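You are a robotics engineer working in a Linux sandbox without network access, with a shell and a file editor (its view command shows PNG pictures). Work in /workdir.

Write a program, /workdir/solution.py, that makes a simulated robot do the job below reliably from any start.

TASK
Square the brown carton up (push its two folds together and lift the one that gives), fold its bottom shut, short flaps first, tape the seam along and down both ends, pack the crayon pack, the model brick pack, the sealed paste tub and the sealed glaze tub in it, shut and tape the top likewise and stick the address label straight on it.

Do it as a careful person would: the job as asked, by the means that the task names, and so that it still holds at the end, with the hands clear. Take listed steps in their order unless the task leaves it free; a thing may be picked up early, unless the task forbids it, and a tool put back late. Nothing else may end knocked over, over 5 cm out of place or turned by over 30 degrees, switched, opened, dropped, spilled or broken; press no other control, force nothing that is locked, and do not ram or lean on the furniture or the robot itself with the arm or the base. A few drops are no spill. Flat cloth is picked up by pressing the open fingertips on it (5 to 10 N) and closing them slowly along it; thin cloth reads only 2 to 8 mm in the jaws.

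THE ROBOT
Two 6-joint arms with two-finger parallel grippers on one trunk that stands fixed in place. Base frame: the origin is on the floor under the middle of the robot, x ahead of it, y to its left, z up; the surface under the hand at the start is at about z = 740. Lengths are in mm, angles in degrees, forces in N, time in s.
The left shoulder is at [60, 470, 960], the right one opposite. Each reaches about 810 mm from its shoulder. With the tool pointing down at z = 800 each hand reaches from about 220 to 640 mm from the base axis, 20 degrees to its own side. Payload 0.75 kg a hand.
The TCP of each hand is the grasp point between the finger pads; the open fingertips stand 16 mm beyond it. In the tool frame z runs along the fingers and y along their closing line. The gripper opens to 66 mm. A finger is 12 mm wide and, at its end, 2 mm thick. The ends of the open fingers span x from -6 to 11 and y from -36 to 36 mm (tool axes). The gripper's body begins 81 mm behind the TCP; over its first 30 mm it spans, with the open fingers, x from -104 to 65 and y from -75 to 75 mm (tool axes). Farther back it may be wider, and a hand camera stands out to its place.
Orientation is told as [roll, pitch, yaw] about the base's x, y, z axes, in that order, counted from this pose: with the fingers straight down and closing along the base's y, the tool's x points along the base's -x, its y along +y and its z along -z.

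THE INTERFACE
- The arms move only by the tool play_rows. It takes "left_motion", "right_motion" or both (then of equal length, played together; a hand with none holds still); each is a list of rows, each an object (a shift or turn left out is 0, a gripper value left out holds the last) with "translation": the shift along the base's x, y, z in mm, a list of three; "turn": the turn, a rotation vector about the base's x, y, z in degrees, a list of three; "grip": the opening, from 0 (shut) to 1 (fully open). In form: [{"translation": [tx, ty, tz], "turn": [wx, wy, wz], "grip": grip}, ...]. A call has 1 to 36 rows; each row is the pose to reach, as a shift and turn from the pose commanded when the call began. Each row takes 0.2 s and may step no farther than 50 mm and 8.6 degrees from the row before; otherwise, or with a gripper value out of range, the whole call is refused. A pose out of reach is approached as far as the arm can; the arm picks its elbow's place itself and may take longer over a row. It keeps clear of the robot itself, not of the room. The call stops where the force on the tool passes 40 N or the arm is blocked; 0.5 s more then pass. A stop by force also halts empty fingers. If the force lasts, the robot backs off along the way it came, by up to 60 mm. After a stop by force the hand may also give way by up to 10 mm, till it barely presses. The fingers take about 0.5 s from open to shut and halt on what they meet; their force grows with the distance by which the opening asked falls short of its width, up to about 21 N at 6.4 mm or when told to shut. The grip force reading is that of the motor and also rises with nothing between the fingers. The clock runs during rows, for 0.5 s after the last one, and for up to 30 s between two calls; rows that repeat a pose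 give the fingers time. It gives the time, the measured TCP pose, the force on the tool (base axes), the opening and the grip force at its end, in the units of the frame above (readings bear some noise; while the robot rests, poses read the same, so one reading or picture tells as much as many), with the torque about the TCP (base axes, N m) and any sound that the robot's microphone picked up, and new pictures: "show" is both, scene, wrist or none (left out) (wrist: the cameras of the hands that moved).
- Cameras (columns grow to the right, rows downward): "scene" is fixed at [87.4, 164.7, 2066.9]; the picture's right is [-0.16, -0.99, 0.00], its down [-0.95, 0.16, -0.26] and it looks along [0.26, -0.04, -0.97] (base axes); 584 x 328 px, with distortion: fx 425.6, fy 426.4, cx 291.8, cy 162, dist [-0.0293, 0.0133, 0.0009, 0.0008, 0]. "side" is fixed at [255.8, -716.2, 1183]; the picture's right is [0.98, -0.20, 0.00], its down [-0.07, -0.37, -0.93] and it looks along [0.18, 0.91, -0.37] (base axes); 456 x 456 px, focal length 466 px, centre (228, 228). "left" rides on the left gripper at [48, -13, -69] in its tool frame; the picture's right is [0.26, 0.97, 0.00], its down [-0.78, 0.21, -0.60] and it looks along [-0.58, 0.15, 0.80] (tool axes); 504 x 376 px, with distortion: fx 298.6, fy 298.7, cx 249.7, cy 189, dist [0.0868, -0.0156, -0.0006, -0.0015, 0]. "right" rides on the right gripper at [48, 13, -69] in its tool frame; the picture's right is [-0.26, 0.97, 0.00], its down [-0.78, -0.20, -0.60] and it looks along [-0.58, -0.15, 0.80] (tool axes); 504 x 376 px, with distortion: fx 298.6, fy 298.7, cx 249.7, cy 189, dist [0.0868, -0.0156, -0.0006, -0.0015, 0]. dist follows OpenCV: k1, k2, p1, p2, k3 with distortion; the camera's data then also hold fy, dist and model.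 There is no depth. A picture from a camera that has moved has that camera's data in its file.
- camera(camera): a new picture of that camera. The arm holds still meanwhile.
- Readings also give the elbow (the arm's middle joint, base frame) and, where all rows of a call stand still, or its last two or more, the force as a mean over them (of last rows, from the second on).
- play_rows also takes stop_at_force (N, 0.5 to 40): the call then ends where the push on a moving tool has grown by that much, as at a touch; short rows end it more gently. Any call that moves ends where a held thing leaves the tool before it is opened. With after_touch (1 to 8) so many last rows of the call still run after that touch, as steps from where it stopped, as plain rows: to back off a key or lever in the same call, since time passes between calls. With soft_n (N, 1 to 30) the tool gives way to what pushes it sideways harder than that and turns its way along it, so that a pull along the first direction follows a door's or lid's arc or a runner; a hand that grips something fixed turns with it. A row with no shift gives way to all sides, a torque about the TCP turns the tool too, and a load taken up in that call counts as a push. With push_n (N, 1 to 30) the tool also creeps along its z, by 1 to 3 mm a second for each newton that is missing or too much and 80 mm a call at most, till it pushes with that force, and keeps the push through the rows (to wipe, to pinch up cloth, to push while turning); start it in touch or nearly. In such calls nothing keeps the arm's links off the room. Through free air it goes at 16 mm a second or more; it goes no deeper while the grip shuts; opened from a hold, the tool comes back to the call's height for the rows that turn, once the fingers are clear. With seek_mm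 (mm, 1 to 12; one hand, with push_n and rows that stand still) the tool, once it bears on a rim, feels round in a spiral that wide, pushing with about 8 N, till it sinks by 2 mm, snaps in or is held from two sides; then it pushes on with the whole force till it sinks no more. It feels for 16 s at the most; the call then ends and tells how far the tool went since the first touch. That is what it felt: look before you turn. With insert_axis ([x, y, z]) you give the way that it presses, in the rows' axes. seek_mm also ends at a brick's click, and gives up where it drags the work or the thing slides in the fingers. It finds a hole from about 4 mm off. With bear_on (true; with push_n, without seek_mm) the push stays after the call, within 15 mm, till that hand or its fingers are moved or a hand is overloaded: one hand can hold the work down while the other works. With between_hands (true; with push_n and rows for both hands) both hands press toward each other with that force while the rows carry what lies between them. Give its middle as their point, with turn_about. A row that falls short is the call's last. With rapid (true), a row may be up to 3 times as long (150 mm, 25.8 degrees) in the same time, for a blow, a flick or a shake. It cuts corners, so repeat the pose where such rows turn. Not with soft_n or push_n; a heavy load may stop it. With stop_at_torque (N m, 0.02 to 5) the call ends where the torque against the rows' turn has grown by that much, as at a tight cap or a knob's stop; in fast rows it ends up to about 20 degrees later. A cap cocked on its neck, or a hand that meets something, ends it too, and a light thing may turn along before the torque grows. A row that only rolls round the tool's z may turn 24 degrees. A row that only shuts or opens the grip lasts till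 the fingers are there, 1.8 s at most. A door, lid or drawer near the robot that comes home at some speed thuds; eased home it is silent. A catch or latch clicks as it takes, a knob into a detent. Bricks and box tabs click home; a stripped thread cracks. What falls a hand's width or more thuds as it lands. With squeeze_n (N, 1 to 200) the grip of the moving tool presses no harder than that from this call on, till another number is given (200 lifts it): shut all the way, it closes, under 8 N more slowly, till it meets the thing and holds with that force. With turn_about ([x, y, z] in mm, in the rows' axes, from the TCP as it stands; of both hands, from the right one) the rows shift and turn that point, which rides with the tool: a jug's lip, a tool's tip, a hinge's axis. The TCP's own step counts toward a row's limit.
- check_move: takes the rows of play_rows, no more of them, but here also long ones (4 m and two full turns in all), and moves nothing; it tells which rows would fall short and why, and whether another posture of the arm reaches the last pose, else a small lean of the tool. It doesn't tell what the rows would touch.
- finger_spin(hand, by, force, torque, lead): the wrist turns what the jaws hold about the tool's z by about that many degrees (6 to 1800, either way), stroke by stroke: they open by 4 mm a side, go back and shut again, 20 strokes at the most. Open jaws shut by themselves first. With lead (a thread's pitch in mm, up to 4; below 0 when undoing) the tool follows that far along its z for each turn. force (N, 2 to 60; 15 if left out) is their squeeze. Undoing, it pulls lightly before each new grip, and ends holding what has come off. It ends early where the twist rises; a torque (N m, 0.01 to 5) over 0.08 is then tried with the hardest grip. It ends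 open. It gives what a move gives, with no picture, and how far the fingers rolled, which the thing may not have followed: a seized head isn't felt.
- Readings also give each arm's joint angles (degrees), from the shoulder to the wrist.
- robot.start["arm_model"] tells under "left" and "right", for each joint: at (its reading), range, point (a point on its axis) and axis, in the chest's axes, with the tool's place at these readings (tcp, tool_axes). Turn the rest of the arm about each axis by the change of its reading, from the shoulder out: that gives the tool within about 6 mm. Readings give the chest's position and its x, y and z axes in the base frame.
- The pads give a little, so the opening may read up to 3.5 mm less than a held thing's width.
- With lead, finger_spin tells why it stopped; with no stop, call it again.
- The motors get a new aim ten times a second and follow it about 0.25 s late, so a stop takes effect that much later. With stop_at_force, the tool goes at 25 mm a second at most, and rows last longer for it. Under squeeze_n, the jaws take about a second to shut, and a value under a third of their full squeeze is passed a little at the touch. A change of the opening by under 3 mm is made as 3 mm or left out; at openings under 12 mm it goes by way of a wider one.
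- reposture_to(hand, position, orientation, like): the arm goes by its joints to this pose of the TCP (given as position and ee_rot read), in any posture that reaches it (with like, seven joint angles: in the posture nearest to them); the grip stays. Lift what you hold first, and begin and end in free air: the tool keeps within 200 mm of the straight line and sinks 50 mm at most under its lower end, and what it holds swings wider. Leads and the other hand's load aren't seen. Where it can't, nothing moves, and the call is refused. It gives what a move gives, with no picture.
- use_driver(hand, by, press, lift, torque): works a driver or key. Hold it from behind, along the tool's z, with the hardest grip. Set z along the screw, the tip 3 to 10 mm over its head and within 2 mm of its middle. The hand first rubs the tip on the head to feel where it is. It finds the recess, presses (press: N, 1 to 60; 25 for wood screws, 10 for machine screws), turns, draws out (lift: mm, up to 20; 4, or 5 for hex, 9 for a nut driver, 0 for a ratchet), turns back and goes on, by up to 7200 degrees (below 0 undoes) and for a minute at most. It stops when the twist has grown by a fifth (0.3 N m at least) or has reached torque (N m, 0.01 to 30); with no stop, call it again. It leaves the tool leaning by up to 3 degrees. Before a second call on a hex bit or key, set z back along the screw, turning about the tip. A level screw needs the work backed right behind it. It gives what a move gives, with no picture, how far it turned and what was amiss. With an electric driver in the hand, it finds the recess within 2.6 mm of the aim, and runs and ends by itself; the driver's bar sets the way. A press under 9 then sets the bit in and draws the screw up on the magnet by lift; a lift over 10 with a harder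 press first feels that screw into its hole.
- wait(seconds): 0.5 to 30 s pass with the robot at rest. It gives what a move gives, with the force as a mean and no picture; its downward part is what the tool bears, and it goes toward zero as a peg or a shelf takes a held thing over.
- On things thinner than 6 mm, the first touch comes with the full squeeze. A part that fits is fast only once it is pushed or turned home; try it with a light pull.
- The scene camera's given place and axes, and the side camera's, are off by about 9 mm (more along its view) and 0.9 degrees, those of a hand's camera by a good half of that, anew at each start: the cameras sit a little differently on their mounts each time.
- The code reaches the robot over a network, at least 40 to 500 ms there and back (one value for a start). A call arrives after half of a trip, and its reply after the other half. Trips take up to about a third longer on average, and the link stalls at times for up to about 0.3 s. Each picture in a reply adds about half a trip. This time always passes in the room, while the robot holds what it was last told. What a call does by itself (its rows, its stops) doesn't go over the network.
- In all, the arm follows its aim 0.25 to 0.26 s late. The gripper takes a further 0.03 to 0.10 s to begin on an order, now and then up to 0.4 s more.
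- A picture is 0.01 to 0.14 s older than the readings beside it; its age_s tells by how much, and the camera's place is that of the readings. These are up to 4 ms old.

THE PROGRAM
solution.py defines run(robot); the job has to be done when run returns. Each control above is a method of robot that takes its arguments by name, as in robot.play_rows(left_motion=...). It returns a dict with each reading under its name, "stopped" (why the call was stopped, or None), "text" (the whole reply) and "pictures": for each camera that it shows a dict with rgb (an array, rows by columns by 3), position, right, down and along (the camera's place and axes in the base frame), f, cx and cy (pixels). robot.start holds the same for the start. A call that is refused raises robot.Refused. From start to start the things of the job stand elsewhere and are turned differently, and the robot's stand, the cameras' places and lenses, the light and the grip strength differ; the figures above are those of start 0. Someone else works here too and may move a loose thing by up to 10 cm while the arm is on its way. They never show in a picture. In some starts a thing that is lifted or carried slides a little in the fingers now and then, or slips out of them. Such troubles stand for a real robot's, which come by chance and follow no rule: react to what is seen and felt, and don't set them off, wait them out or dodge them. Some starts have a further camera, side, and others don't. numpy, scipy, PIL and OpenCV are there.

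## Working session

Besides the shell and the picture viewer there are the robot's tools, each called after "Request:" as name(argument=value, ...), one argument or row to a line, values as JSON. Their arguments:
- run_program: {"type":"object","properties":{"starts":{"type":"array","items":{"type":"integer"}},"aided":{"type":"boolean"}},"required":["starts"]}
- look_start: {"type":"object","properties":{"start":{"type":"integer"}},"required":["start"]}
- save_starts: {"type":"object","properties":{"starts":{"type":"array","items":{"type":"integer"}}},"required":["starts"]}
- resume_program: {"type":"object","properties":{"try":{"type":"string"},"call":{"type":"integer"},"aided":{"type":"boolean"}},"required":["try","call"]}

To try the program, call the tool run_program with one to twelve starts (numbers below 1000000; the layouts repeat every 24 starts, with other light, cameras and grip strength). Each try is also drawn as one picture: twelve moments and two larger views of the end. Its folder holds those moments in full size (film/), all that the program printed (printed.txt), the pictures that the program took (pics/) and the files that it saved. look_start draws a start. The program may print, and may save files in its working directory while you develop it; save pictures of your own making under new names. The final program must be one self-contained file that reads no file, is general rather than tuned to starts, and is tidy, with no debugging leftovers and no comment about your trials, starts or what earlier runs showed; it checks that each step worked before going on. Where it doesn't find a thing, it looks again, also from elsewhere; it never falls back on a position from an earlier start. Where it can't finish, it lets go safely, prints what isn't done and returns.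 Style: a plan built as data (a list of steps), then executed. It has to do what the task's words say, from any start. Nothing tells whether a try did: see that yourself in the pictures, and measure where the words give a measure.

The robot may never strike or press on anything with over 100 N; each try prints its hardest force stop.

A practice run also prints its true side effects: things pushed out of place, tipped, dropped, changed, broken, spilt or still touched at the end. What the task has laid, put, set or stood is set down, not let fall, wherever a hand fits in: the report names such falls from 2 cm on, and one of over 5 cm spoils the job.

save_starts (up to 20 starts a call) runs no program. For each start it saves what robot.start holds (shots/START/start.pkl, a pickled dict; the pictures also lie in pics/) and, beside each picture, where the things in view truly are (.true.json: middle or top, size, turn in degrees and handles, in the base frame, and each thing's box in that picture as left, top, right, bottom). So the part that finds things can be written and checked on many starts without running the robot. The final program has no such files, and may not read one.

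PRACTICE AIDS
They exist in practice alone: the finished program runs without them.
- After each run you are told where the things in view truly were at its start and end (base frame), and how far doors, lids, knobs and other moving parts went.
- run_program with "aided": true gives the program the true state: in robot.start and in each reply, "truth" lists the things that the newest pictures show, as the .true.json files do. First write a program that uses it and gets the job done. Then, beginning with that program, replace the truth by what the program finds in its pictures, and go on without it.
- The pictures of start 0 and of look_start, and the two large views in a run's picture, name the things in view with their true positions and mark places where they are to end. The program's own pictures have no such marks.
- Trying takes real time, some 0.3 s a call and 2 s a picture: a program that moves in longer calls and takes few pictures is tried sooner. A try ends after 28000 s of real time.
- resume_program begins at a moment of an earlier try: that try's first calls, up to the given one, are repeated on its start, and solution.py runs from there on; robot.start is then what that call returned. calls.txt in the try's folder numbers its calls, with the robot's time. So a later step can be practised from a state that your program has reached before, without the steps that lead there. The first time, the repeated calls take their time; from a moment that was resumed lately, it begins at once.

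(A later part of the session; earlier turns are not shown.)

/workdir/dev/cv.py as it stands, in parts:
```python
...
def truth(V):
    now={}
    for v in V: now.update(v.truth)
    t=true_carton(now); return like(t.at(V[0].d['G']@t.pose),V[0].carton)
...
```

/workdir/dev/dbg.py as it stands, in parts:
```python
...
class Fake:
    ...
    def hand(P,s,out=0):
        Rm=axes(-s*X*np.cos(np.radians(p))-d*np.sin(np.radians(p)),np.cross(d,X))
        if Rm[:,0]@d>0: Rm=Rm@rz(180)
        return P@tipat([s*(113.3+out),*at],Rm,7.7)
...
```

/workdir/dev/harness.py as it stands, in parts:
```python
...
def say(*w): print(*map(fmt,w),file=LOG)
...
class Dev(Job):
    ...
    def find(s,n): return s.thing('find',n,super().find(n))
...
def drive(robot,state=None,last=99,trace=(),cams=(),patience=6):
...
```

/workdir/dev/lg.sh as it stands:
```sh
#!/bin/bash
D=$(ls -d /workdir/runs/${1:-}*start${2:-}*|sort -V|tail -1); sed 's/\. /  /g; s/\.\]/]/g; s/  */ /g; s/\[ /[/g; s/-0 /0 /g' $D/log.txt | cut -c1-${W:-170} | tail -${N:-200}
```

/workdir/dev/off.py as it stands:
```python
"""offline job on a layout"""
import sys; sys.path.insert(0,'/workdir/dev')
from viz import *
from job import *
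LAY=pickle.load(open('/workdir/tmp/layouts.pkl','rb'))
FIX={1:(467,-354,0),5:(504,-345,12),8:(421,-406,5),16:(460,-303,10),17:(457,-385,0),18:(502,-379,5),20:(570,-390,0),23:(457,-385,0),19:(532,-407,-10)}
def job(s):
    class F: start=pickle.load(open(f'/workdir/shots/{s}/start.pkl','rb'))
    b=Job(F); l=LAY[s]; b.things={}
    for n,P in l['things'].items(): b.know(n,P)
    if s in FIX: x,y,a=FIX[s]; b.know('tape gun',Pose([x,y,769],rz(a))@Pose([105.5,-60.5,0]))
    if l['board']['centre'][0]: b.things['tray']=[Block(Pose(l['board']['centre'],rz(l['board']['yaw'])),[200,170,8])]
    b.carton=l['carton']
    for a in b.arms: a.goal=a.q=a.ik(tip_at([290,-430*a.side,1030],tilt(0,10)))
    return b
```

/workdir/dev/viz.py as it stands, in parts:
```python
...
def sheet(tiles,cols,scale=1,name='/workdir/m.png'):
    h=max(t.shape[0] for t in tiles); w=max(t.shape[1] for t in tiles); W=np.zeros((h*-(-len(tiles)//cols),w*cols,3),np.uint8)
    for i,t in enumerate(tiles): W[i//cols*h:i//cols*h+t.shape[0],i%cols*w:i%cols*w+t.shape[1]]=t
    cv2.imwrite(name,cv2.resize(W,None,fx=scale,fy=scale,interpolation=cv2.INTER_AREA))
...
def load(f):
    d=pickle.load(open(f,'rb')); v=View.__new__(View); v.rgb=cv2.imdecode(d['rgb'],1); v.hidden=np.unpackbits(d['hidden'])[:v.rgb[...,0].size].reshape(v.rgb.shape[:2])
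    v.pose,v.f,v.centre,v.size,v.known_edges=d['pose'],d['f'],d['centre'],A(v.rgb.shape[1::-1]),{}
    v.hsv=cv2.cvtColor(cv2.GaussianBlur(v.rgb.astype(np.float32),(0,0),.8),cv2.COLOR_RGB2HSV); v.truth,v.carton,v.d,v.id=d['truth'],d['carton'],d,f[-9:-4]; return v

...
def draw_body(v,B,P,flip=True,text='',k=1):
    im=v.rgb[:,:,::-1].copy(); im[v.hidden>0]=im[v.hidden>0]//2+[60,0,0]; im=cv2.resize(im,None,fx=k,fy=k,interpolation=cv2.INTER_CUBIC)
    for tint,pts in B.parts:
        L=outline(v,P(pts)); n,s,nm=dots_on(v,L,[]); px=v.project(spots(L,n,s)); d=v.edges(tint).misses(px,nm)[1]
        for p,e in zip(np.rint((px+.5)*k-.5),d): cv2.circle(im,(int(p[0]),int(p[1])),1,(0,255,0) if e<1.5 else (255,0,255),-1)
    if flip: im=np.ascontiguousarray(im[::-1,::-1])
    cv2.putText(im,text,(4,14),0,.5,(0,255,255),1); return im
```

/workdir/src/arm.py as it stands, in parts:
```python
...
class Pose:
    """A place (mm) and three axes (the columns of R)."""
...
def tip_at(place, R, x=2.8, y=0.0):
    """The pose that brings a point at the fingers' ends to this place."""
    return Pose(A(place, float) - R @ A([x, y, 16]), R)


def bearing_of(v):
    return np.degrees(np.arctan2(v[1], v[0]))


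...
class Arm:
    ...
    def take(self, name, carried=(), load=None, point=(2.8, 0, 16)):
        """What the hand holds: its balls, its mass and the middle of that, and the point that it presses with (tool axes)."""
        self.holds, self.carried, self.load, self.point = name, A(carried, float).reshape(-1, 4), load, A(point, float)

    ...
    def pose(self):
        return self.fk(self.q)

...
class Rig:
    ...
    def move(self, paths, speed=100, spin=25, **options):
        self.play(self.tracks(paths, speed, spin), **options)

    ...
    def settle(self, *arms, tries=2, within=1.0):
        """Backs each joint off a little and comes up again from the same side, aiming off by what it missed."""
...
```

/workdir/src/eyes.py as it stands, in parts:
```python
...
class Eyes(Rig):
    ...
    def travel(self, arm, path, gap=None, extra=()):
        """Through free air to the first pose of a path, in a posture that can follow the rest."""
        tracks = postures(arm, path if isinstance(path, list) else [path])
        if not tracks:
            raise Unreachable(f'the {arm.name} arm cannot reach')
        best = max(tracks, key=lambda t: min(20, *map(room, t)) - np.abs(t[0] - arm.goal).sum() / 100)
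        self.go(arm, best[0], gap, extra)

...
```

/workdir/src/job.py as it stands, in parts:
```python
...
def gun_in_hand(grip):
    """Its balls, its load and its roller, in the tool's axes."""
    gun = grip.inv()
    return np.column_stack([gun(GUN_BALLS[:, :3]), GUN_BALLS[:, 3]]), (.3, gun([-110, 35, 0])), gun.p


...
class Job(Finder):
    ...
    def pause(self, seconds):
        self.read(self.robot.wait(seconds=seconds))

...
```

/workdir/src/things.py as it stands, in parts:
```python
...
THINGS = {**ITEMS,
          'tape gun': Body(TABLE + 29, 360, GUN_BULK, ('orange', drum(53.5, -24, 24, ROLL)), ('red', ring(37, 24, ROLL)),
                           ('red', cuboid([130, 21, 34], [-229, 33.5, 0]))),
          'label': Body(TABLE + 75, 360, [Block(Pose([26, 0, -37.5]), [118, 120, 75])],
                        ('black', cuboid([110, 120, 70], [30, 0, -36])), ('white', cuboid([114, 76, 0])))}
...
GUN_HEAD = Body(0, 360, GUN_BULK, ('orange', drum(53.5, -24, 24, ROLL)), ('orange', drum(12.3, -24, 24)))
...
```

```bash
cd /workdir && cat dev/harness.py dev/sol.sh dev/sum.sh dev/st.sh; dev/st.sh 096 106 11 12 | cut -c1-230 | head -70
```

```text
"""logging wrapper for production classes"""
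import sys,os,pickle,time,traceback; sys.path[:0]=['/workdir/src','/workdir/dev']
import viz; from viz import *
from plan import *
LOG=open('log.txt','a',buffering=1)
TRACE=[None]
def fmt(w):
    if isinstance(w,(float,np.floating)): return '%.2f'%w if abs(w)<10 else '%.1f'%w
    return str(w)
def say(*w): print(*map(fmt,w),file=LOG)
class Counted:
    def __init__(s,robot,n=0): s.robot,s.n,s.start,s.Refused=robot,n,robot.start,robot.Refused
    def __getattr__(s,k):
        f=getattr(s.robot,k)
        def g(*a,**kw):
            try: r=f(*a,**kw)
            except s.Refused as e: say('    REFUSED',k,e); raise
            s.n+=1
            if r.get('stopped'): say('    STOP',s.n,r['stopped'][:150])
            for l in r['text'].splitlines():
                if l.startswith('heard') and not TRACE[0]: say('    ',s.n,l[:80])
            return r
        return g
def like(t,c):
    """truth carton t, named like c"""
    best=None
    for k in(t,t.turned_over()):
        sw={'front':'back','back':'front','left':'right','right':'left'}
        for m in(k,Carton(k.pose@Pose(R=rz(180)),k.opening,{(sw[w],e):a for (w,e),a in k.flaps.items()})):
            d=m.pose.apart(c.pose)[1]
            if best is None or d<best[0]: best=(d,m)
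    return best[1]
class Dev(Job):
    def __init__(s,robot):
        s.tr={}; s.now={}; s.shots=0; s.G=None; s.tc=None; s.recent={}; super().__init__(Counted(robot))
    def play(s,tracks,*a,**k):
        g={m:m.goal for m in tracks}; super().play(tracks,*a,**k)
        for m in tracks:
            if m.pose.apart(m.target)[0]>14: say('    OFF',s.robot.n,m.name,(m.pose.p-m.target.p).round(),m.goal.round(),*[l[:200] for l in s.reply['text'].splitlines() if not re.match('left_|right_|time|chest|truth',l)][:2])
        with open('track.txt','a') as f:
            for m in tracks: print(s.robot.n,int(m.side),int(bool(m.holds)),*np.r_[m.goal,m.q-m.goal,m.drift,m.trim,m.sag(m.goal,m.force),m.goal-g[m],m.force].round(3),file=f)
    def note(s,*w): say('   ',*w)
    def read(s,r):
        super().read(r)
    def picture(s,c):
        r=s.robot.camera(camera=c); s.read(r) if 'left_position' in r else 0
        s.now={t['name']:t for t in r.get('truth') or []}
        for k,n in NAMES.items():
            if n in s.now and n in s.tr and k not in [a.holds for a in s.arms] and k not in s.grips and np.linalg.norm(A(s.now[n]['centre'])-s.tr[n]['centre'])>8: say('    MOVED',s.robot.n,k,s.tr[n]['centre'],s.now[n]['centre'],s.now[n]['yaw']-s.tr[n]['yaw'])
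        s.tr.update(s.now); s.recent.update(s.now); s.shots+=1; return r['pictures'][c]
    def keep(s,v,c):
        v.id='%04d%s'%(s.robot.n,c[0]); v.truth=s.now
        pickle.dump(dict(rgb=cv2.imencode('.png',v.rgb)[1],hidden=np.packbits(v.hidden),pose=v.pose,f=v.f,centre=v.centre,truth=s.now,carton=s.carton,G=s.G,places=s.places,grip=dict(s.grips),L=(s.L.pose,s.L.gap),R=(s.R.pose,s.R.gap)),open('v%s.pkl'%v.id,'wb')); return v
    def view(s,arm): return s.keep(super().view(arm),arm.name)
    def overview(s): return s.keep(super().overview(),'scene')
    def true(s,c):
        t=true_carton(s.recent,s.tc)
        if t is None or s.G is None: return None
        s.tc=t; return like(t.at(s.G@t.pose),c)
    def camera_error(s,v,sp):
        e=super().camera_error(v,sp); say('    camera',e.p,turn_of(e.R)); return e
    def calibrate(s):
        super().calibrate(); t=true_carton(s.now)
        if t: t=flat_carton(*t.pose.p[:2],bearing_of(t.pose.R[:,2])); s.G=s.carton.pose@t.pose.inv(); say('    gauge',offset_of(s.carton.pose,t.pose))
        for a in s.arms: say('   ',a.name,a.error,a.mount.p)
    def carton_views(s,aside):
        s.recent={}; s.views=super().carton_views(aside); return s.views
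    def judge(s,c,fit):
        t=s.true(c); ok=super().judge(c,fit); T=lambda k:A([k.flaps[w,'top'] for w in WALLS]).round()
        say('    carton',s.views[0].id,c.pose.p.round(),'%.0f'%bearing_of(c.pose.R[:,0]),'open %.0f'%c.opening,T(c),'share %.2f/%d'%(fit.share,fit.found),'' if ok else 'BAD',*(['err',offset_of(c.pose,t.pose),'%.0f'%(c.opening-t.opening),T(t)] if t else []))
        return ok
    def thing(s,tag,n,P):
        t=s.tr.get(NAMES[n]); e=offset_of(P,s.G@true_pose(n,t))[[0,1,3,2]] if t and s.G else ''
        if t and s.G: e[3]=wrap(e[3],THINGS[n].period)
        say('   ',tag,n,s.robot.n,P.p.round(),'err',e); return P
    def find(s,n): return s.thing('find',n,super().find(n))
    def confirm(s,n,arm): return s.thing('confirm',n,super().confirm(n,arm))
    def label_slip(s,v):
        P,f=super().label_slip(v); say('    slip',v.id,f.x,'%.2f/%d'%(f.share,f.found)); return P,f
    def see_in_carton(s,n):
        P=super().see_in_carton(n); t=s.tr.get(NAMES[n]); say('    in carton',s.robot.n,P and P.p.round(),*([s.carton.pose.inv()(s.G(t['centre'])).round(),t.get('tilt')] if t and s.G else [])); return P
    def check_hold(s,a,w):
        if a.holds in ITEMS:
            s.view(a); t=s.now.get(NAMES[a.holds]); H=a.pose@s.grips[a.holds].inv()
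            say('    hold',s.robot.n,a.gap,*([H.inv()(s.G(t['centre'])).round(),t.get('tilt')] if t and s.G else []))
        super().check_hold(a,w)
    def step(s,name,*args):
        k=next((i for i in range(FIRST[s.stage],len(STEPS)) if STEPS[i]==(name,*args) and i>=s.next),None) if name not in('recover','clear_hands') else None
        if name=='recover': s.next=FIRST[s.stage]; s.skip=0
        if k is not None and k<s.skip: s.next=k+1; return
        if k is not None and k>s.last: raise KeyboardInterrupt
        say(k,name,*args,'@%d'%s.robot.n); TRACE[:]=[k in s.trace,*s.cams]
        try: super().step(name,*args)
        except Exception as e:
            say('FAILED @%d'%s.robot.n,repr(e)[:200],*['%s:%d'%(f.name,f.lineno) for f in traceback.extract_tb(e.__traceback__)[2:]]); s.overview()
            s.fails+=1
            if s.fails>s.patience: raise KeyboardInterrupt
            raise
        if k is not None:
            s.next=k+1; s.stage=max(i for i,f in enumerate(FIRST) if f<=s.next); r,s.robot,s.views,s.reply=s.robot,s.robot.n,None,None; pickle.dump(s,open('s%02d_%d.pkl'%(s.next,r.n),'wb')); s.robot=r
    def gun_grip(s,guess):
        g,f=super().gun_grip(guess); t=s.tr.get('red tape gun'); P=s.R.pose@g.inv()
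        say('    grip',s.robot.n,'pitch %.1f'%turn_of(g.R@(DOWN@rz(180)).T)[1],g.p-GUN_GRIP.p,'share %.2f/%d'%(f.share,f.found),*(['err',(P([-141.5,50.5,0])-s.G(t['centre']))@s.carton.pose.R,(P([-235.5,33.5,0])-s.G(t['handles'][0]))@s.carton.pose.R] if t and s.G else [])); return g,f
    def perform(s,frame,moves):
        if not TRACE[0]: return super().perform(frame,moves)
        for m in moves:
            super().perform(frame,[m]); snd=s.sounds; s.recent={}; v=s.overview() if TRACE[0]!='side' else None
            for c in TRACE[1:]:
                if c=='side': cv2.imwrite('side%04d.png'%s.robot.n,s.picture('side')['rgb'][:,:,::-1])
                else: s.view(s.L if c=='left' else s.R)
            t=s.true(s.carton); F=s.carton.pose; s.sounds=snd
            hands=['%s%s%s g%.0f'%(a.name[0],str(F.inv()(a.target([2.8,0,16])).round()).replace('.',''),str(((a.pose([2.8,0,16])-a.target([2.8,0,16]))@F.R).round()).replace('.',''),a.gap) for k,a in enumerate(s.arms) if m.poses[k]]
            g=s.recent.get('red tape gun')
            if g and t and s.R.holds:
                T=(s.G.inv()@t.pose).inv(); c,h=T(g['centre']),T(g['handles'][0]); d=c-h; le=np.degrees(np.arctan2(-d[0],-d[2]))-10.25; st=np.degrees(np.arcsin(d[1]/95.5))
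                Rg=ry(le)@np.column_stack([-Z,-X,Y]); ro=c+Rg@[141.5,-50.5,0]+[0,d[1]*1.4,-TOP]; W=F.inv()@s.R.target@s.grips['tape gun'].inv(); M=F.inv()@s.R.pose@s.grips['tape gun'].inv(); lean=lambda P:np.degrees(np.arctan2(-P.R[0,0],-P.R[2,0]))
                hands=['want',(W.p-TOP*Z).round(),'%.0f'%lean(W),'read',(M.p-TOP*Z).round(),'%.0f'%lean(M),'true',ro.round(),'%.0f st%.0f g%.1f'%(le,st,s.R.gap),snd[6:]]
            say('     .',s.robot.n,*hands,*(['c',F.inv()(t.pose.p).round(),turn_of(F.R.T@t.pose.R).round(),'%.0f'%t.opening,A([t.flaps[w,'top'] for w in WALLS]).round()] if t else []))
STEPS=[st for _,steps in PLAN for st in steps]
FIRST=list(np.cumsum([0]+[len(st) for _,st in PLAN]))
def drive(robot,state=None,last=99,trace=(),cams=(),patience=6):
    if state:
        b=pickle.load(open(state,'rb')); n=b.robot; b.robot=Counted(robot,n); b.read(robot.start); b.room={**ROOM,'leaflet':b.room['leaflet']}; d=Dev(robot); b.__dict__={**d.__dict__,**b.__dict__}; [setattr(a,'__dict__',{**e.__dict__,**a.__dict__}) for a,e in zip(b.arms,d.arms)]
    else: b=Dev(robot); b.next=b.stage=0
    b.skip,b.next,b.last,b.trace,b.cams,b.fails,b.patience=b.next,FIRST[b.stage],last,trace,cams,0,patience
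    try: carry_out(b,PLAN[b.stage:])
    except KeyboardInterrupt: pass
    return b
#!/bin/bash
# sol.sh last [state-run next]
cd /workdir; ST=None
if [ -n "$2" ]; then F=$(ls runs/$2/s$(printf %02d $3)_*.pkl | tail -1); ST="'/workdir/$F'"; echo $F; fi
cat > solution.py <<EE
import sys; sys.path.insert(0,'/workdir/dev')
from harness import *
def run(robot): drive(robot,$ST,$1,[$4],'$5'.split(),${P:-6})
EE
#!/bin/bash
# sum.sh run [pattern]: the noteworthy lines of each start
for D in $(ls -d /workdir/runs/$1*start*); do s=${D##*start}; echo "== $s"
W=${W:-170} N=9999 /workdir/dev/lg.sh $1 $s | awk '/^[0-9]+ [a-z_]+ /{k=$1} {print k":"$0}' | grep -vE "left the tool" | grep -E "FAILED|STOP|BAD|MOVED|REFUSED${2:+|$2}" | sed 's/: */:/; s/Failed(//; s/ err \[/ e[/'; done
#!/bin/bash
# st.sh run start from to : the log between step numbers
W=${W:-150} N=9999 /workdir/dev/lg.sh $1 $2 | awk -v a=$3 -v b=${4:-$3} '/^[0-9]+ [a-z_]+ /{k=$1} k>=a&&k<=b' | grep -vE "misfits|camera|^ (left|right) \[|left the tool" | sed 's/ \[0 0 0 0\]$//; s/\[0 0 0\] //; s/ err \[[^]]*\]/ e/'
11 fetch_gun @342
 find tape gun 348 [633 -386 769] e
 confirm tape gun 354 [631 -386 769] e
12 tape @360
 grip 365 pitch -8.7 [-6.4 -0.6 -0.4] share 0.15/12 e [-67.8 -39.3 5.4]
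FAILED @365 Failed('the gun does not show in the hand') tape:335 measure_gun:327
None recover @366
 carton 0382l [410 -107 867] 111 open 92 [95 99 52 56] share 0.63/656 e 0 [94 97 53 53]
11 fetch_gun @474
 find tape gun 480 [634 -385 769] e
 confirm tape gun 484 [633 -385 769] e
12 tape @490
 grip 495 pitch -7.5 [-4.8 -0.2 0.9] share 0.15/11 e [-66.6 -34 6.6]
FAILED @495 Failed('the gun does not show in the hand') tape:335 measure_gun:327
None recover @496
 carton 0512l [411 -110 867] 116 open 93 [95 99 53 56] share 0.64/625 e 0 [94 97 53 53]
11 fetch_gun @603
 find tape gun 609 [635 -383 769] e
 confirm tape gun 615 [635 -384 769] e
12 tape @621
 grip 626 pitch -7.8 [6.9 0.4 0.4] share 0.14/10 e [-73.7 -29.2 14.7]
FAILED @626 Failed('the gun does not show in the hand') tape:335 measure_gun:327
None recover @627
 carton 0643l [407 -111 867] 115 open 93 [95 98 53 56] share 0.63/619 e 0 [94 97 53 53]
11 fetch_gun @736
 find tape gun 742 [637 -382 769] e
 confirm tape gun 747 [636 -382 769] e
12 tape @753
 grip 758 pitch -10.2 [-5.3 -0.3 0.3] share 0.18/14 e [-63.5 -27.3 2.9]
FAILED @758 Failed('the gun does not show in the hand') tape:335 measure_gun:327
```

```bash
cd /workdir && cat dev/sv.py dev/viz.py; W=220 N=9999 dev/lg.sh 096 106 | sed -n 1,12p; W=220 N=9999 dev/lg.sh 096 106 | grep -A12 "^11 fetch_gun @342"; ls runs/096_start106 | head -5; ls runs/096_start106/v03[4-6]*
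```

```text
"""sv.py run cols scale ids... : show saved views"""
import sys; sys.path.insert(0,'/workdir/dev')
from viz import *
import eyes
D=sorted(glob.glob('/workdir/runs/%s*'%sys.argv[1]))[0] if '_' not in sys.argv[1] else '/workdir/runs/'+sys.argv[1]
T=[]
for i in sys.argv[4:]:
  for f in sorted(glob.glob(D+'/v*%s*.pkl'%i.rjust(4,'0'))):
    v=load(f); im=v.rgb[:,:,::-1].copy(); im=np.ascontiguousarray(im[::-1,::-1]) if v.id[-1]!='s' else im; cv2.putText(im,v.id,(4,14),0,.5,(0,255,255),1); T.append(im)
sheet(T,int(sys.argv[2]),float(sys.argv[3]))
import sys; sys.path.insert(0,'/workdir/src')
from things import *
import pickle,glob,time
np.set_printoptions(suppress=True,linewidth=200,precision=1)
def draw(edges,lines,blocks=(),text='',flip=False,k=1,pts=True,im=None):
    v=edges.view; im=v.rgb[:,:,::-1].copy(); im[v.hidden>0]=im[v.hidden>0]//2+[60,0,0]
    im=cv2.resize(im,None,fx=k,fy=k,interpolation=cv2.INTER_CUBIC); S=lambda p:np.rint((p+.5)*k-.5).astype(int)
    if pts:
        p=S(edges.points[1:]).clip(0,A(im.shape[1::-1])-1); im[p[:,1],p[:,0]]=(255,255,255)
    n,s,nm=dots_on(v,lines,list(blocks)); px=v.project(spots(lines,n,s)); d=edges.misses(px,nm)[1]
    for p,e in zip(S(px),d): cv2.circle(im,(int(p[0]),int(p[1])),1,(0,255,0) if e<1.5 else (255,0,255),-1)
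    if flip: im=np.ascontiguousarray(im[::-1,::-1])
    cv2.putText(im,text,(4,14),0,.5,(0,255,255),1); return im
def sheet(tiles,cols,scale=1,name='/workdir/m.png'):
    h=max(t.shape[0] for t in tiles); w=max(t.shape[1] for t in tiles); W=np.zeros((h*-(-len(tiles)//cols),w*cols,3),np.uint8)
    for i,t in enumerate(tiles): W[i//cols*h:i//cols*h+t.shape[0],i%cols*w:i%cols*w+t.shape[1]]=t
    cv2.imwrite(name,cv2.resize(W,None,fx=scale,fy=scale,interpolation=cv2.INTER_AREA))
def mount0(h):
    s=1 if h=='left' else -1
    al=unit([-0.5765,0.152*s,0.8028]); return Pose([48.1,-12.8*s,-69.7],axes(al,np.cross(al,[0.2556*s,0.9668,0])))
HAND_LENS=dict(f=298.6,fy=298.7,cx=249.7,cy=189.0,dist=[0.0868,-0.0156,-0.0006,-0.0015,0])
def true_carton(now,prev=None):
    obs=[]; c=Carton(Pose(),90,prev.flaps if prev else None); c.opening=prev.opening if prev else 90
    for n,t in now.items():
        w=n.split()[2:]
        if not n.startswith('brown carton') or 'now' not in t: continue
        if w[1]=='wall': c.opening=180-t['now'] if w[0]=='back' else t['now']; obs.append((w[0],None,t))
        else: c.flaps[w[0],w[1]]=t['now']; obs.append((w[0],w[1],t))
    if len(obs)<2: return None
    def pts():
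        return A([p for w,e,t in obs for F in [c.flap(w,e) if e else c.wall(w)] for p in ([F([0,0,38]),F.p] if e else [F([0,1.65,0])])])
    P=pts(); Q=A([p for w,e,t in obs for p in ([t['centre'],t['pivot']] if e else [t['centre']])],float)
    if len(P)<3: return None
    R=Rotation.align_vectors(Q-Q.mean(0),P-P.mean(0))[0].as_matrix(); c.pose=Pose(Q.mean(0)-R@P.mean(0),R); c.rms=np.abs(pts()-Q).max(); c.seen={(w,e) for w,e,t in obs}; return c
def load(f):
    d=pickle.load(open(f,'rb')); v=View.__new__(View); v.rgb=cv2.imdecode(d['rgb'],1); v.hidden=np.unpackbits(d['hidden'])[:v.rgb[...,0].size].reshape(v.rgb.shape[:2])
    v.pose,v.f,v.centre,v.size,v.known_edges=d['pose'],d['f'],d['centre'],A(v.rgb.shape[1::-1]),{}
    v.hsv=cv2.cvtColor(cv2.GaussianBlur(v.rgb.astype(np.float32),(0,0),.8),cv2.COLOR_RGB2HSV); v.truth,v.carton,v.d,v.id=d['truth'],d['carton'],d,f[-9:-4]; return v

NAMES={'crayon pack':'crayon pack','model brick pack':'model brick pack','paste tub':'sealed paste tub','glaze tub':'sealed glaze tub','tape gun':'red tape gun','label':'address label'}
def true_pose(n,t):
    P=Pose(t['centre'],rz(t['yaw']+(90 if n=='label' else 0)))
    return P@Pose([141.5,-50.5,0]) if n=='tape gun' else P
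def draw_body(v,B,P,flip=True,text='',k=1):
    im=v.rgb[:,:,::-1].copy(); im[v.hidden>0]=im[v.hidden>0]//2+[60,0,0]; im=cv2.resize(im,None,fx=k,fy=k,interpolation=cv2.INTER_CUBIC)
    for tint,pts in B.parts:
        L=outline(v,P(pts)); n,s,nm=dots_on(v,L,[]); px=v.project(spots(L,n,s)); d=v.edges(tint).misses(px,nm)[1]
        for p,e in zip(np.rint((px+.5)*k-.5),d): cv2.circle(im,(int(p[0]),int(p[1])),1,(0,255,0) if e<1.5 else (255,0,255),-1)
    if flip: im=np.ascontiguousarray(im[::-1,::-1])
    cv2.putText(im,text,(4,14),0,.5,(0,255,255),1); return im
0 calibrate @0
 calibration misfits [0.3 0.4 0.6 0.6 0.4 0.4 0.4 0.5 0.4 0.8 1.1 2.3 0.8 0.5 1.1 0.8 0.3 2 ]
 calibration misfits [0.3 0.4 0.6 0.6 0.4 0.4 0.4 0.5 0.4 0.6 1 1.2 0.6 1.1 0.5 0.4 1.4]
 camera [-2.2 -1.4 -6.3] [-0.2 0 0.6]
 gauge [-0.5 48.5 -4.4 0 0 0 ]
 left [0.2 0.2 0.2 0.8 -3.6 -1.2 -2.3 0 0.6 -0.1 -0.1] [44.4 -15.8 -64.1]
 right [-0.9 0.2 0.2 1.1 -0.1 -1.9 2.3 0 0 0.1 -0.2] [51.7 5.5 -66.1]
1 survey @73
 find tape gun 81 [632 -386 769] err [22.3 -44.2 0 4.1]
2 line_up @81
 carton 0084l [513 -97 746] 97 open 2 [0 0 0 0] share 0.91/567 err [0.6 -52 3.8 -0.6 0 0 ] 0 [0 0 0 0]
 carton 0110l [509 -84 746] 89 open 2 [0 0 0 0] share 0.95/634 err [-0.2 -52.3 3.9 -0.6 0 0.1] 0 [0 0 0 -0]
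11 fetch_gun @342
 find tape gun 348 [633 -386 769] err [22.5 -44 0 4.1]
 confirm tape gun 354 [631 -386 769] err [21.2 -44.3 0 4.2]
12 tape @360
 camera [0.1 1 0.2] [-0.2 -0.2 0 ]
 grip 365 pitch -8.7 [-6.4 -0.6 -0.4] share 0.15/12 err [-45.6 10.2 -10.9] [-67.8 -39.3 5.4]
FAILED @365 Failed('the gun does not show in the hand') tape:335 measure_gun:327
None recover @366
 carton 0382l [410 -107 867] 111 open 92 [95 99 52 56] share 0.63/656 err [1.1 -59 3.9 0.3 0 0 ] 0 [94 97 53 53]
9 bring_to_work @387
 carton 0416l [414 -125 867] 113 open 90 [95 99 53 55] share 0.66/615 err [2.7 -59.2 3.7 0.1 0 0 ] 0 [94 97 52 53]
10 fold_long_flaps @422
 432 l[2 33 105][0 0 -3] g0 r[-3 -31 103][0 0 1] g0 c [56 -21 -0] [0 0 -4] 90 [94 97 52 53]
calls.txt
film
film.png
log.txt
pics
runs/096_start106/v0340r.pkl
runs/096_start106/v0341l.pkl
runs/096_start106/v0342s.pkl
runs/096_start106/v0345r.pkl
runs/096_start106/v0348r.pkl
runs/096_start106/v0354r.pkl
runs/096_start106/v0365l.pkl
runs/096_start106/v0366s.pkl
```

```bash
cd /workdir && cat src/things.py | sed -n 1,95p; cat > /tmp/a.py <<'E'
import sys; sys.path.insert(0,'/workdir/dev')
from off import *
from viz import *
T=[]
for i in ('0365l','0495l'):
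    v=load('/workdir/runs/096_start106/v%s.pkl'%i); hand=v.d['R'][0]; g=v.d['grip']['tape gun']
    P=hand@g.inv(); t=v.truth.get('red tape gun'); print(P([-141.5,50.5,0]).round(), t['centre'], P([-235.5,33.5,0]).round(), t['handles'], v.d['R'][1])
    T.append(draw_body(v,GUN_HEAD,P,text=i))
v=load('/workdir/runs/096_start106/v0354r.pkl'); T.append(draw_body(v,THINGS['tape gun'],v.d['places']['tape gun'],text='confirm')); print(v.truth['red tape gun'], v.d['places']['tape gun'].p, bearing_of(v.d['places']['tape gun'].R[:,0]))
sheet(T,3,1)
E
python3 /tmp/a.py
```

```text
from sight import *

# ---------------------------------------------------------------- the rigid things, as convex parts of one tint each

CELL = 3.0
GRID = np.stack(np.meshgrid(np.arange(120, 860, CELL), np.arange(-680, 620, CELL), [0], indexing='ij'), -1)[:, :, 0]


def cuboid(size, middle=(0, 0, 0)):
    return CORNERS * size + middle


def drum(radius, low, high, middle=(0, 0)):
    return np.vstack([ring(radius, z, middle) for z in (low, high)])


class Body:
    def __init__(self, level, period, bulk, *parts, prints=()):
        """level: its origin's usual height; period: the turn after which it looks the same; bulk: blocks that fill it."""
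        self.level, self.period, self.bulk, self.parts, self.prints = level, period, bulk, parts, prints
        self.size, self.middle = bulk[0].size, np.mean([points.mean(0) for _, points in parts], 0)

    def blocks(self, pose):
        return [Block(pose @ block.pose, block.size) for block in self.bulk]

    def spot(self, view, near=None, within=1e4, rest=None):
        """The pose at which its colours match the picture best, and how well, up to 1."""
        rest = rest or Pose([0, 0, self.level])
        patches = [(tint, rest(points)) for tint, points in self.parts + self.prints]
        half = int(max(np.linalg.norm(points[:, :2], axis=1).max() for _, points in patches) / CELL) + 6
        seen = {}
        for tint, points in patches:
            grid = GRID + [0, 0, points[:, 2].max()]
            seen[tint] = np.float32(np.where(view.shows(grid), view.sample(view.tinted(tint), view.project(grid)), .3))
        allowed = True if near is None else np.linalg.norm(GRID[..., :2] - near[:2], axis=2) < within
        found = []
        for yaw in np.arange(0, self.period, 8):
            plan = np.zeros((2 * half + 1,) * 2, np.uint8)
            for tint, points in patches:
                corners = np.int32(np.rint((points @ rz(yaw).T)[:, 1::-1] / CELL * 16 + half * 16))
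                cv2.fillConvexPoly(plan, cv2.convexHull(corners), list(seen).index(tint) + 1, shift=4)
            score = 1
            for k, level in enumerate(seen.values()):
                own = np.float32(plan == k + 1)
                beside = cv2.dilate(own, np.ones((11, 11))) - cv2.dilate(own, np.ones((3, 3)))
                match = cv2.filter2D(level, -1, own / own.sum() - beside / beside.sum(), borderType=cv2.BORDER_CONSTANT)
                score *= np.maximum(match, 0) ** (1 / len(seen))
            score = score * allowed
            found.append((score.max(), score.argmax(), yaw))
        score, cell, yaw = max(found)
        return Pose(GRID.reshape(-1, 3)[cell], rz(yaw)) @ rest, score

    def fit(self, views, pose, spread, move=nudged, screens=()):
        """The pose at which its outlines lie on the pictures' edges, and the fit."""
        x = np.zeros(len(spread))
        for search in (True, False):
            now = move(pose, x)
            pieces = [(view.edges(tint), now.inv()(outline(view, now(points)))) for view in views for tint, points in self.parts]
            lines = np.vstack([piece for _, piece in pieces])
            owner = np.repeat(range(len(pieces)), [len(piece) for _, piece in pieces])
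            sights = [(edges, owner == k) for k, (edges, _) in enumerate(pieces)]
            fit = Fit(sights, lambda x: (move(pose, x)(lines), list(screens)), spread, search, x)
            x = fit.x
        return move(pose, x), fit


def pack(tint, size, label):
    top = size[2] / 2 * Z
    return Body(TRAY + top[2], 180, [Block(Pose(), size)], (tint, cuboid(size)), (tint, cuboid([*size[:2], 0], top)),
                prints=(('white', cuboid([*label, 0], top)),))


def tub(tint, width, height):
    return Body(TRAY + height / 2, 1, [Block(Pose(), [width, width, height])], (tint, drum(width / 2, height / 2 - 9, height / 2)))


TRAY, ROLL = TABLE + 8, (-105.5, 60.5)
GUN_BULK = [Block(Pose([-229, 33.5, -6]), [130, 22, 46]), Block(Pose([-30, 12, 0]), [84, 52, 58]), Block(Pose([-130, 30, -26]), [110, 70, 6])]
GUN_BULK += [Block(Pose([*ROLL, 0], rz(a)), [104, 42, 58]) for a in (0, 45, 90, 135)]
ITEMS = {'crayon pack': pack('red', [100, 46, 20], [76, 28]), 'model brick pack': pack('yellow', [72, 46, 34], [54, 28]),
         'paste tub': tub('blue', 52, 40), 'glaze tub': tub('green', 42, 38)}
THINGS = {**ITEMS,
          'tape gun': Body(TABLE + 29, 360, GUN_BULK, ('orange', drum(53.5, -24, 24, ROLL)), ('red', ring(37, 24, ROLL)),
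                           ('red', cuboid([130, 21, 34], [-229, 33.5, 0]))),
          'label': Body(TABLE + 75, 360, [Block(Pose([26, 0, -37.5]), [118, 120, 75])],
                        ('black', cuboid([110, 120, 70], [30, 0, -36])), ('white', cuboid([114, 76, 0])))}
STUCK_LABEL = Body(0, 180, [Block(Pose(), [114, 76, 0])], ('white', cuboid([114, 76, 0])))
GUN_HEAD = Body(0, 360, GUN_BULK, ('orange', drum(53.5, -24, 24, ROLL)), ('orange', drum(12.3, -24, 24)))


def hanging_label(droop):
    """The border of the label's printed face, in the axes of the hand that pinches its end."""
    slopes = np.radians(droop * np.linspace(0, 1, 6) ** .6)
    middle = np.cumsum([(2.8, 0, -1)] + [(0, -19 * np.sin(a), 19 * np.cos(a)) for a in slopes], 0)
    return border(np.vstack([middle - 38 * X, middle[::-1] + 38 * X]))
[ 511. -421. 1009.] [534.0, -418.0, 1017.0] [ 529. -473. 1087.] [[485.0, -472.0, 1078.0]] 21.7
[ 535. -410. 1010.] [558.0, -403.0, 1017.0] [ 557. -460. 1088.] [[516.0, -462.0, 1079.0]] 21.7
{'name': 'red tape gun', 'centre': [483.0, -347.0, 769.0], 'size': [307.0, 125.0, 58.0], 'yaw': 6.0, 'tilt': 0, 'foot_top_z': [740.0, 798.0], 'handles': [[392.0, -375.0, 769.0]]} [ 632.6 -386.1  769. ] 5.722675204565573
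```

View /workdir/m.png

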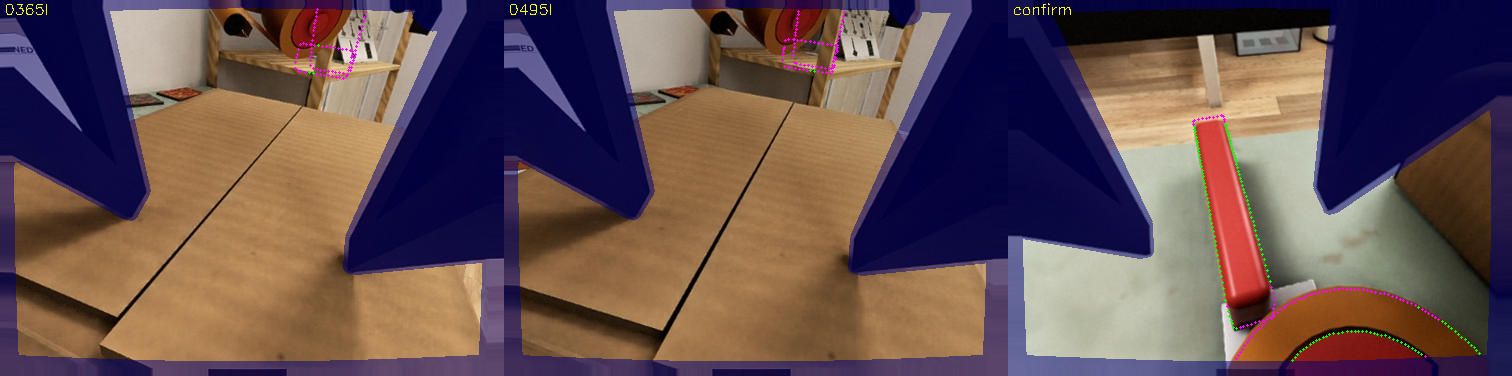

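```bash
cd /workdir && cat > /tmp/a.py <<'E'
import sys; sys.path.insert(0,'/workdir/dev')
from off import *
from viz import *
import glob
for run in ('096_start106','096_start101','096_start112'):
  for f in sorted(glob.glob('/workdir/runs/%s/v*.pkl'%run)):
    d=pickle.load(open(f,'rb')); t=d['truth'].get('red tape gun')
    if not t or t['centre'][2]<790 or f[-5]!='l': continue
    hand=d['R'][0]; G=hand@GUN_GRIP.inv()
    c,h=G.inv()(t['centre']),G.inv()(t['handles'][0]); e=c-h
    print(run[-3:],f[-9:-4],'gap',d['R'][1],'c',(c-[-141.5,50.5,0]).round(),'h',(h-[-235.5,33.5,0]).round(),'droop %.0f'%np.degrees(np.arcsin(-e[2]/95.5)),'yaw %.0f'%(bearing_of(e)-10.25))
E
python3 /tmp/a.py; grep -n "" runs/096_start106/calls.txt | sed -n 355,366p | cut -c1-250
```

```text
106 0365l gap 21.7 c [ -9.  -3. -23.] h [17. -3. 41.] droop 42 yaw 4
106 0495l gap 21.7 c [ -7.  -3. -24.] h [17. -3. 39.] droop 41 yaw 4
106 0626l gap 21.7 c [ -5.  -3. -22.] h [16. -3. 37.] droop 38 yaw 3
106 0758l gap 21.7 c [ -6.  -4. -21.] h [13. -4. 35.] droop 36 yaw 2
101 0390l gap 21.7 c [  2.  -2. -11.] h [ 3. -2. -6.] droop 3 yaw 0
101 0395l gap 21.7 c [  1.  -2. -12.] h [ 3. -3. -5.] droop 4 yaw 0
101 1116l gap 21.7 c [  2.  -2. -10.] h [ 2. -2. -9.] droop 1 yaw 0
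101 1121l gap 21.7 c [ 2. -2. -9.] h [ 2. -2. -9.] droop -0 yaw 0
112 0437l gap 21.7 c [ 2. -2. -3.] h [ 2. -2. -1.] droop 1 yaw 0
112 0442l gap 21.7 c [ 2. -3. -3.] h [ 2. -3. -1.] droop 1 yaw 0
112 1066l gap 21.7 c [  0.  -2. -13.] h [ 4. -2. 11.] droop 15 yaw 0
355:355 752.1 s play_rows
356:356 754.0 s play_rows
357:357 755.9 s play_rows
358:358 757.6 s play_rows
359:359 760.1 s play_rows
360:360 763.0 s play_rows
361:361 771.0 s play_rows
362:362 772.7 s play_rows
363:363 776.4 s play_rows
364:364 777.3 s reposture_to
365:365 777.5 s camera
366:366 778.0 s camera
```

```bash
cd /workdir && ls runs/096_start106/s1*; grep -n "grip_force" -r runs/096_start106/printed.txt | head -2; cat > solution.py <<'E'
import sys; sys.path.insert(0,'/workdir/dev')
from harness import *
def run(robot):
    b=drive(robot,'/workdir/runs/096_start106/s11_342.pkl',10); R=b.R
    gun=b.find('tape gun'); b.travel(R,[gun@GUN_GRIP+k*Z for k in (75,0)],56)
    def truth():
        r=b.robot.camera(camera='right'); t=[t for t in r['truth'] if t['name']=='red tape gun'][0]; return A(t['centre']),A(t['handles'][0]),r['time']
    c,h,_=truth(); yaw=bearing_of(c-h)-10.25; off=gun.p-(c+rz(yaw)@[141.5,-50.5,0])
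    for a,depth,pitch in ((-175,-5,2),(-175,-10,2),(-175,-14,2),(-175,-17,2),(-175,2,2),(-171,-12,2)):
        c,h,_=truth(); yaw=bearing_of(c-h)-10.25; gun=Pose(c+rz(yaw)@[141.5,-50.5,0]+off,rz(yaw))
        grip=tip_at([a,33.5,depth],ry(pitch)@DOWN@rz(180)); hand=gun@grip
        b.move({R:hand+30*Z}); b.settle(R); b.move({R:hand},speed=25); b.grip({R:0},hold=5); gf=b.reply['right_grip_force']; z0=(R.pose.p-hand.p).round(1)
        R.take('tape gun',*gun_in_hand(grip)); b.move({R:hand+90*Z},speed=60); out=[]
        for k in range(3):
            c,h,t=truth(); G=R.pose@grip.inv(); e=G.R.T@(c-h); out.append('%.0f'%np.degrees(np.arcsin(-e[2]/95.5))); b.pause(4)
        say(a,depth,pitch,'force',gf,'gap',R.gap,'off',z0,'droop',out)
        b.move({R:hand},speed=40); R.take(None); b.grip({R:56}); b.move({R:hand+40*Z})
E
```

```text
runs/096_start106/s10_288.pkl
runs/096_start106/s10_422.pkl
runs/096_start106/s10_551.pkl
runs/096_start106/s10_684.pkl
runs/096_start106/s11_342.pkl
runs/096_start106/s11_474.pkl
runs/096_start106/s11_603.pkl
runs/096_start106/s11_736.pkl
runs/096_start106/s12_360.pkl
runs/096_start106/s12_490.pkl
runs/096_start106/s12_621.pkl
runs/096_start106/s12_753.pkl
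```

Request:
resume_program(
  try="096_start106",
  call=342,
  aided=true,
)

```text
start 106: the program crashed; ended at 732 s after 10 calls; force stops 0; side effects: carton back bottom is still touched; carton front bottom is still touched; picture: runs/097_start106/film.png
truly, at the start (base frame, mm): brown carton middle [499.0, -20.0, 742.0], turned -82.0 degrees; crayon pack middle [422.0, 173.0, 758.0], turned 0.0 degrees; brown carton inside top [454.0, -26.0, 818.0], turned -82.0 degrees; model brick pack middle [512.0, 263.0, 765.0], turned 0.0 degrees; sealed paste tub middle [402.0, 263.0, 768.0], turned 0.0 degrees; sealed glaze tub middle [530.0, 173.0, 767.0], turned 0.0 degrees; address label middle [624.0, 297.0, 815.0], turned -92.0 degrees; brown carton front bottom flap middle [411.0, -32.0, 742.0], turned to 0.0 degrees (shut 90.0, open 0.0); brown carton left bottom flap middle [410.0, 3.0, 748.0], turned to 0.0 degrees (shut 90.0, open 0.0); brown carton back bottom flap middle [431.0, -181.0, 751.0], turned to 0.0 degrees (shut 90.0, open 0.0); order parts board middle [462.0, 218.0, 744.0], turned 0.0 degrees; brown carton left wall middle [494.0, 15.0, 748.0], turned to 2.0 degrees (shut 90.0, open 0.0); brown carton right bottom flap middle [440.0, -215.0, 744.0], turned to -0.0 degrees (shut 90.0, open 0.0); brown carton back wall middle [519.0, -168.0, 751.0], turned to 178.0 degrees (shut 90.0, open 0.0); brown carton left top flap middle [578.0, 27.0, 748.0], turned to 0.0 degrees (shut 90.0, open 0.0); brown carton front top flap middle [587.0, -8.0, 742.0], turned to 0.0 degrees (shut 90.0, open 0.0)
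truly, at the end (base frame, mm): brown carton middle [338.0, -143.0, 866.0], turned -71.0 degrees; crayon pack middle [422.0, 174.0, 758.0], turned -1.0 degrees; brown carton inside top [410.0, -118.0, 911.0], turned -71.0 degrees; model brick pack middle [512.0, 263.0, 765.0], turned 0.0 degrees; sealed paste tub middle [402.0, 263.0, 768.0], turned 0.0 degrees; sealed glaze tub middle [530.0, 173.0, 767.0], turned 0.0 degrees; address label middle [624.0, 297.0, 815.0], turned -92.0 degrees; brown carton left bottom flap middle [386.0, -52.0, 910.0], turned to 94.2 degrees (shut 90.0, open 0.0); brown carton front bottom flap middle [374.0, -131.0, 918.0], turned to 89.4 degrees (shut 90.0, open 0.0); brown carton left wall middle [376.0, -16.0, 866.0], turned to 87.4 degrees (shut 90.0, open 0.0); brown carton back bottom flap middle [449.0, -112.0, 917.0], turned to 90.5 degrees (shut 90.0, open 0.0); red tape gun middle [483.0, -347.0, 769.0], turned 6.0 degrees; brown carton back wall middle [485.0, -100.0, 866.0], turned to 92.6 degrees (shut 90.0, open 0.0); brown carton right wall middle [447.0, -227.0, 866.0], turned to 87.4 degrees (shut 90.0, open 0.0); brown carton right bottom flap middle [437.0, -191.0, 908.0], turned to 97.4 degrees (shut 90.0, open 0.0); brown carton right top flap middle [447.0, -227.0, 782.0], turned to 0.7 degrees (shut 90.0, open 0.0)
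truly, parts that move: brown carton front bottom flap turns from 90 (shut) to 0 (open) degrees: 0 at the start, -7.7 to 90.4 on the way, 89.4 at the end; brown carton left bottom flap turns from 90 (shut) to 0 (open) degrees: 0 at the start, 0 to 156.4 on the way, 94.2 at the end; brown carton back bottom flap turns from 90 (shut) to 0 (open) degrees: 0 at the start, -4.7 to 90.5 on the way, 90.5 at the end; brown carton left wall turns from 90 (shut) to 0 (open) degrees: 2 at the start, 2 to 135 on the way, 87.4 at the end; brown carton right bottom flap turns from 90 (shut) to 0 (open) degrees: -0 at the start, -0 to 161.8 on the way, 97.4 at the end; brown carton back wall turns from 90 (shut) to 0 (open) degrees: 178 at the start, 45 to 178 on the way, 92.6 at the end; brown carton left top flap turns from 90 (shut) to 0 (open) degrees: 0 at the start, -0.2 to 0 on the way, -0.2 at the end; brown carton front top flap turns from 90 (shut) to 0 (open) degrees: 0 at the start, -0.3 to 3.3 on the way, 0.4 at the end
Traceback (most recent call last):
  File "solution.py", line 8, in run
    c,h,_=truth(); yaw=bearing_of(c-h)-10.25; off=gun.p-(c+rz(yaw)@[141.5,-50.5,0])
          ~~~~~^^
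  File "solution.py", line 7, in truth
    r=b.robot.camera(camera='right'); t=[t for t in r['truth'] if t['name']=='red tape gun'][0]; return A(t['centre']),A(t['handles'][0]),r['time']
                                                                                                                                          ~^^^^^^^^
KeyError: 'time'
```

```bash
cd /workdir && dev/lg.sh 097 | cut -c1-200
```

```text
 find tape gun 348 [632 -386 769] err [22.2 -44.1 0 4 ]
```

```bash
cd /workdir && sed -i "s/,r\['time'\]/,0/" solution.py
```

```text
(no output)
```

Request:
resume_program(
  try="096_start106",
  call=342,
  aided=true,
)

```text
start 106: the program crashed; ended at 833 s after 57 calls; force stops 0; side effects: carton back bottom is still touched; carton front bottom is still touched; picture: runs/098_start106/film.png
truly, at the start (base frame, mm): brown carton middle [499.0, -20.0, 742.0], turned -82.0 degrees; crayon pack middle [422.0, 173.0, 758.0], turned 0.0 degrees; brown carton inside top [454.0, -26.0, 818.0], turned -82.0 degrees; model brick pack middle [512.0, 263.0, 765.0], turned 0.0 degrees; sealed paste tub middle [402.0, 263.0, 768.0], turned 0.0 degrees; sealed glaze tub middle [530.0, 173.0, 767.0], turned 0.0 degrees; address label middle [624.0, 297.0, 815.0], turned -92.0 degrees; brown carton front bottom flap middle [411.0, -32.0, 742.0], turned to 0.0 degrees (shut 90.0, open 0.0); brown carton left bottom flap middle [410.0, 3.0, 748.0], turned to 0.0 degrees (shut 90.0, open 0.0); brown carton back bottom flap middle [431.0, -181.0, 751.0], turned to 0.0 degrees (shut 90.0, open 0.0); order parts board middle [462.0, 218.0, 744.0], turned 0.0 degrees; brown carton left wall middle [494.0, 15.0, 748.0], turned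 to 2.0 degrees (shut 90.0, open 0.0); brown carton right bottom flap middle [440.0, -215.0, 744.0], turned to -0.0 degrees (shut 90.0, open 0.0); brown carton back wall middle [519.0, -168.0, 751.0], turned to 178.0 degrees (shut 90.0, open 0.0); brown carton left top flap middle [578.0, 27.0, 748.0], turned to 0.0 degrees (shut 90.0, open 0.0); brown carton front top flap middle [587.0, -8.0, 742.0], turned to 0.0 degrees (shut 90.0, open 0.0)
truly, at the end (base frame, mm): brown carton middle [337.0, -142.0, 866.0], turned -71.0 degrees; crayon pack middle [422.0, 174.0, 758.0], turned -1.0 degrees; brown carton inside top [410.0, -118.0, 911.0], turned -71.0 degrees; model brick pack middle [512.0, 263.0, 765.0], turned 0.0 degrees; sealed paste tub middle [402.0, 263.0, 768.0], turned 0.0 degrees; sealed glaze tub middle [530.0, 173.0, 767.0], turned 0.0 degrees; address label middle [624.0, 297.0, 815.0], turned -92.0 degrees; brown carton left bottom flap middle [386.0, -52.0, 910.0], turned to 94.1 degrees (shut 90.0, open 0.0); brown carton front bottom flap middle [374.0, -130.0, 917.0], turned to 89.9 degrees (shut 90.0, open 0.0); red tape gun middle [487.0, -355.0, 769.0], turned 10.0 degrees; brown carton left wall middle [376.0, -15.0, 866.0], turned to 87.4 degrees (shut 90.0, open 0.0); brown carton back bottom flap middle [449.0, -112.0, 917.0], turned to 90.5 degrees (shut 90.0, open 0.0); brown carton back wall middle [485.0, -100.0, 866.0], turned to 92.6 degrees (shut 90.0, open 0.0); brown carton right bottom flap middle [436.0, -191.0, 908.0], turned to 97.4 degrees (shut 90.0, open 0.0); brown carton right top flap middle [447.0, -227.0, 782.0], turned to 0.7 degrees (shut 90.0, open 0.0); brown carton right wall middle [447.0, -227.0, 866.0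], turned to 87.4 degrees (shut 90.0, open 0.0)
truly, parts that move: brown carton front bottom flap turns from 90 (shut) to 0 (open) degrees: 0 at the start, 0 to 89.9 on the way, 89.9 at the end; brown carton left bottom flap turns from 90 (shut) to 0 (open) degrees: 0 at the start, 0 to 94.2 on the way, 94.1 at the end; brown carton back bottom flap turns from 90 (shut) to 0 (open) degrees: 0 at the start, 0 to 90.5 on the way, 90.5 at the end; brown carton left wall turns from 90 (shut) to 0 (open) degrees: 2 at the start, 2 to 87.4 on the way, 87.4 at the end; brown carton right bottom flap turns from 90 (shut) to 0 (open) degrees: -0 at the start, -0 to 97.4 on the way, 97.4 at the end; brown carton back wall turns from 90 (shut) to 0 (open) degrees: 178 at the start, 92.6 to 178 on the way, 92.6 at the end; brown carton left top flap turns from 90 (shut) to 0 (open) degrees: 0 at the start, -0.2 to 0 on the way, -0.1 at the end; brown carton front top flap turns from 90 (shut) to 0 (open) degrees: 0 at the start, 0 to 0.4 on the way, 0.4 at the end
Traceback (most recent call last):
  File "solution.py", line 12, in run
    b.move({R:hand+30*Z}); b.settle(R); b.move({R:hand},speed=25); b.grip({R:0},hold=5); gf=b.reply['right_grip_force']; z0=(R.pose.p-hand.p).round(1)
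    ~~~~~~^^^^^^^^^^^^^^^
  File "/workdir/src/arm.py", line 337, in move
    self.play(self.tracks(paths, speed, spin), **options)
              ~~~~~~~~~~~^^^^^^^^^^^^^^^^^^^^
  File "/workdir/src/arm.py", line 332, in tracks
    raise Unreachable(f'{arm.name} {q.round()}')
arm.Unreachable: right [  13.   27.  105.   -1.   50. -177.]
```

```bash
cd /workdir && dev/lg.sh 098 | cut -c1-200
```

```text
 find tape gun 348 [632 -387 769] err [21.6 -44.7 0 4 ]
-175 -5 2 force 23.0 gap 21.7 off [0.3 0.4 0.5] droop ['20', '20', '20']
-175 -10 2 force 23.3 gap 21.7 off [0.4 1.2 0.6] droop ['27', '26', '27']
-175 -14 2 force 23.3 gap 21.7 off [-0.4 -0.5 0.8] droop ['29', '29', '29']
```

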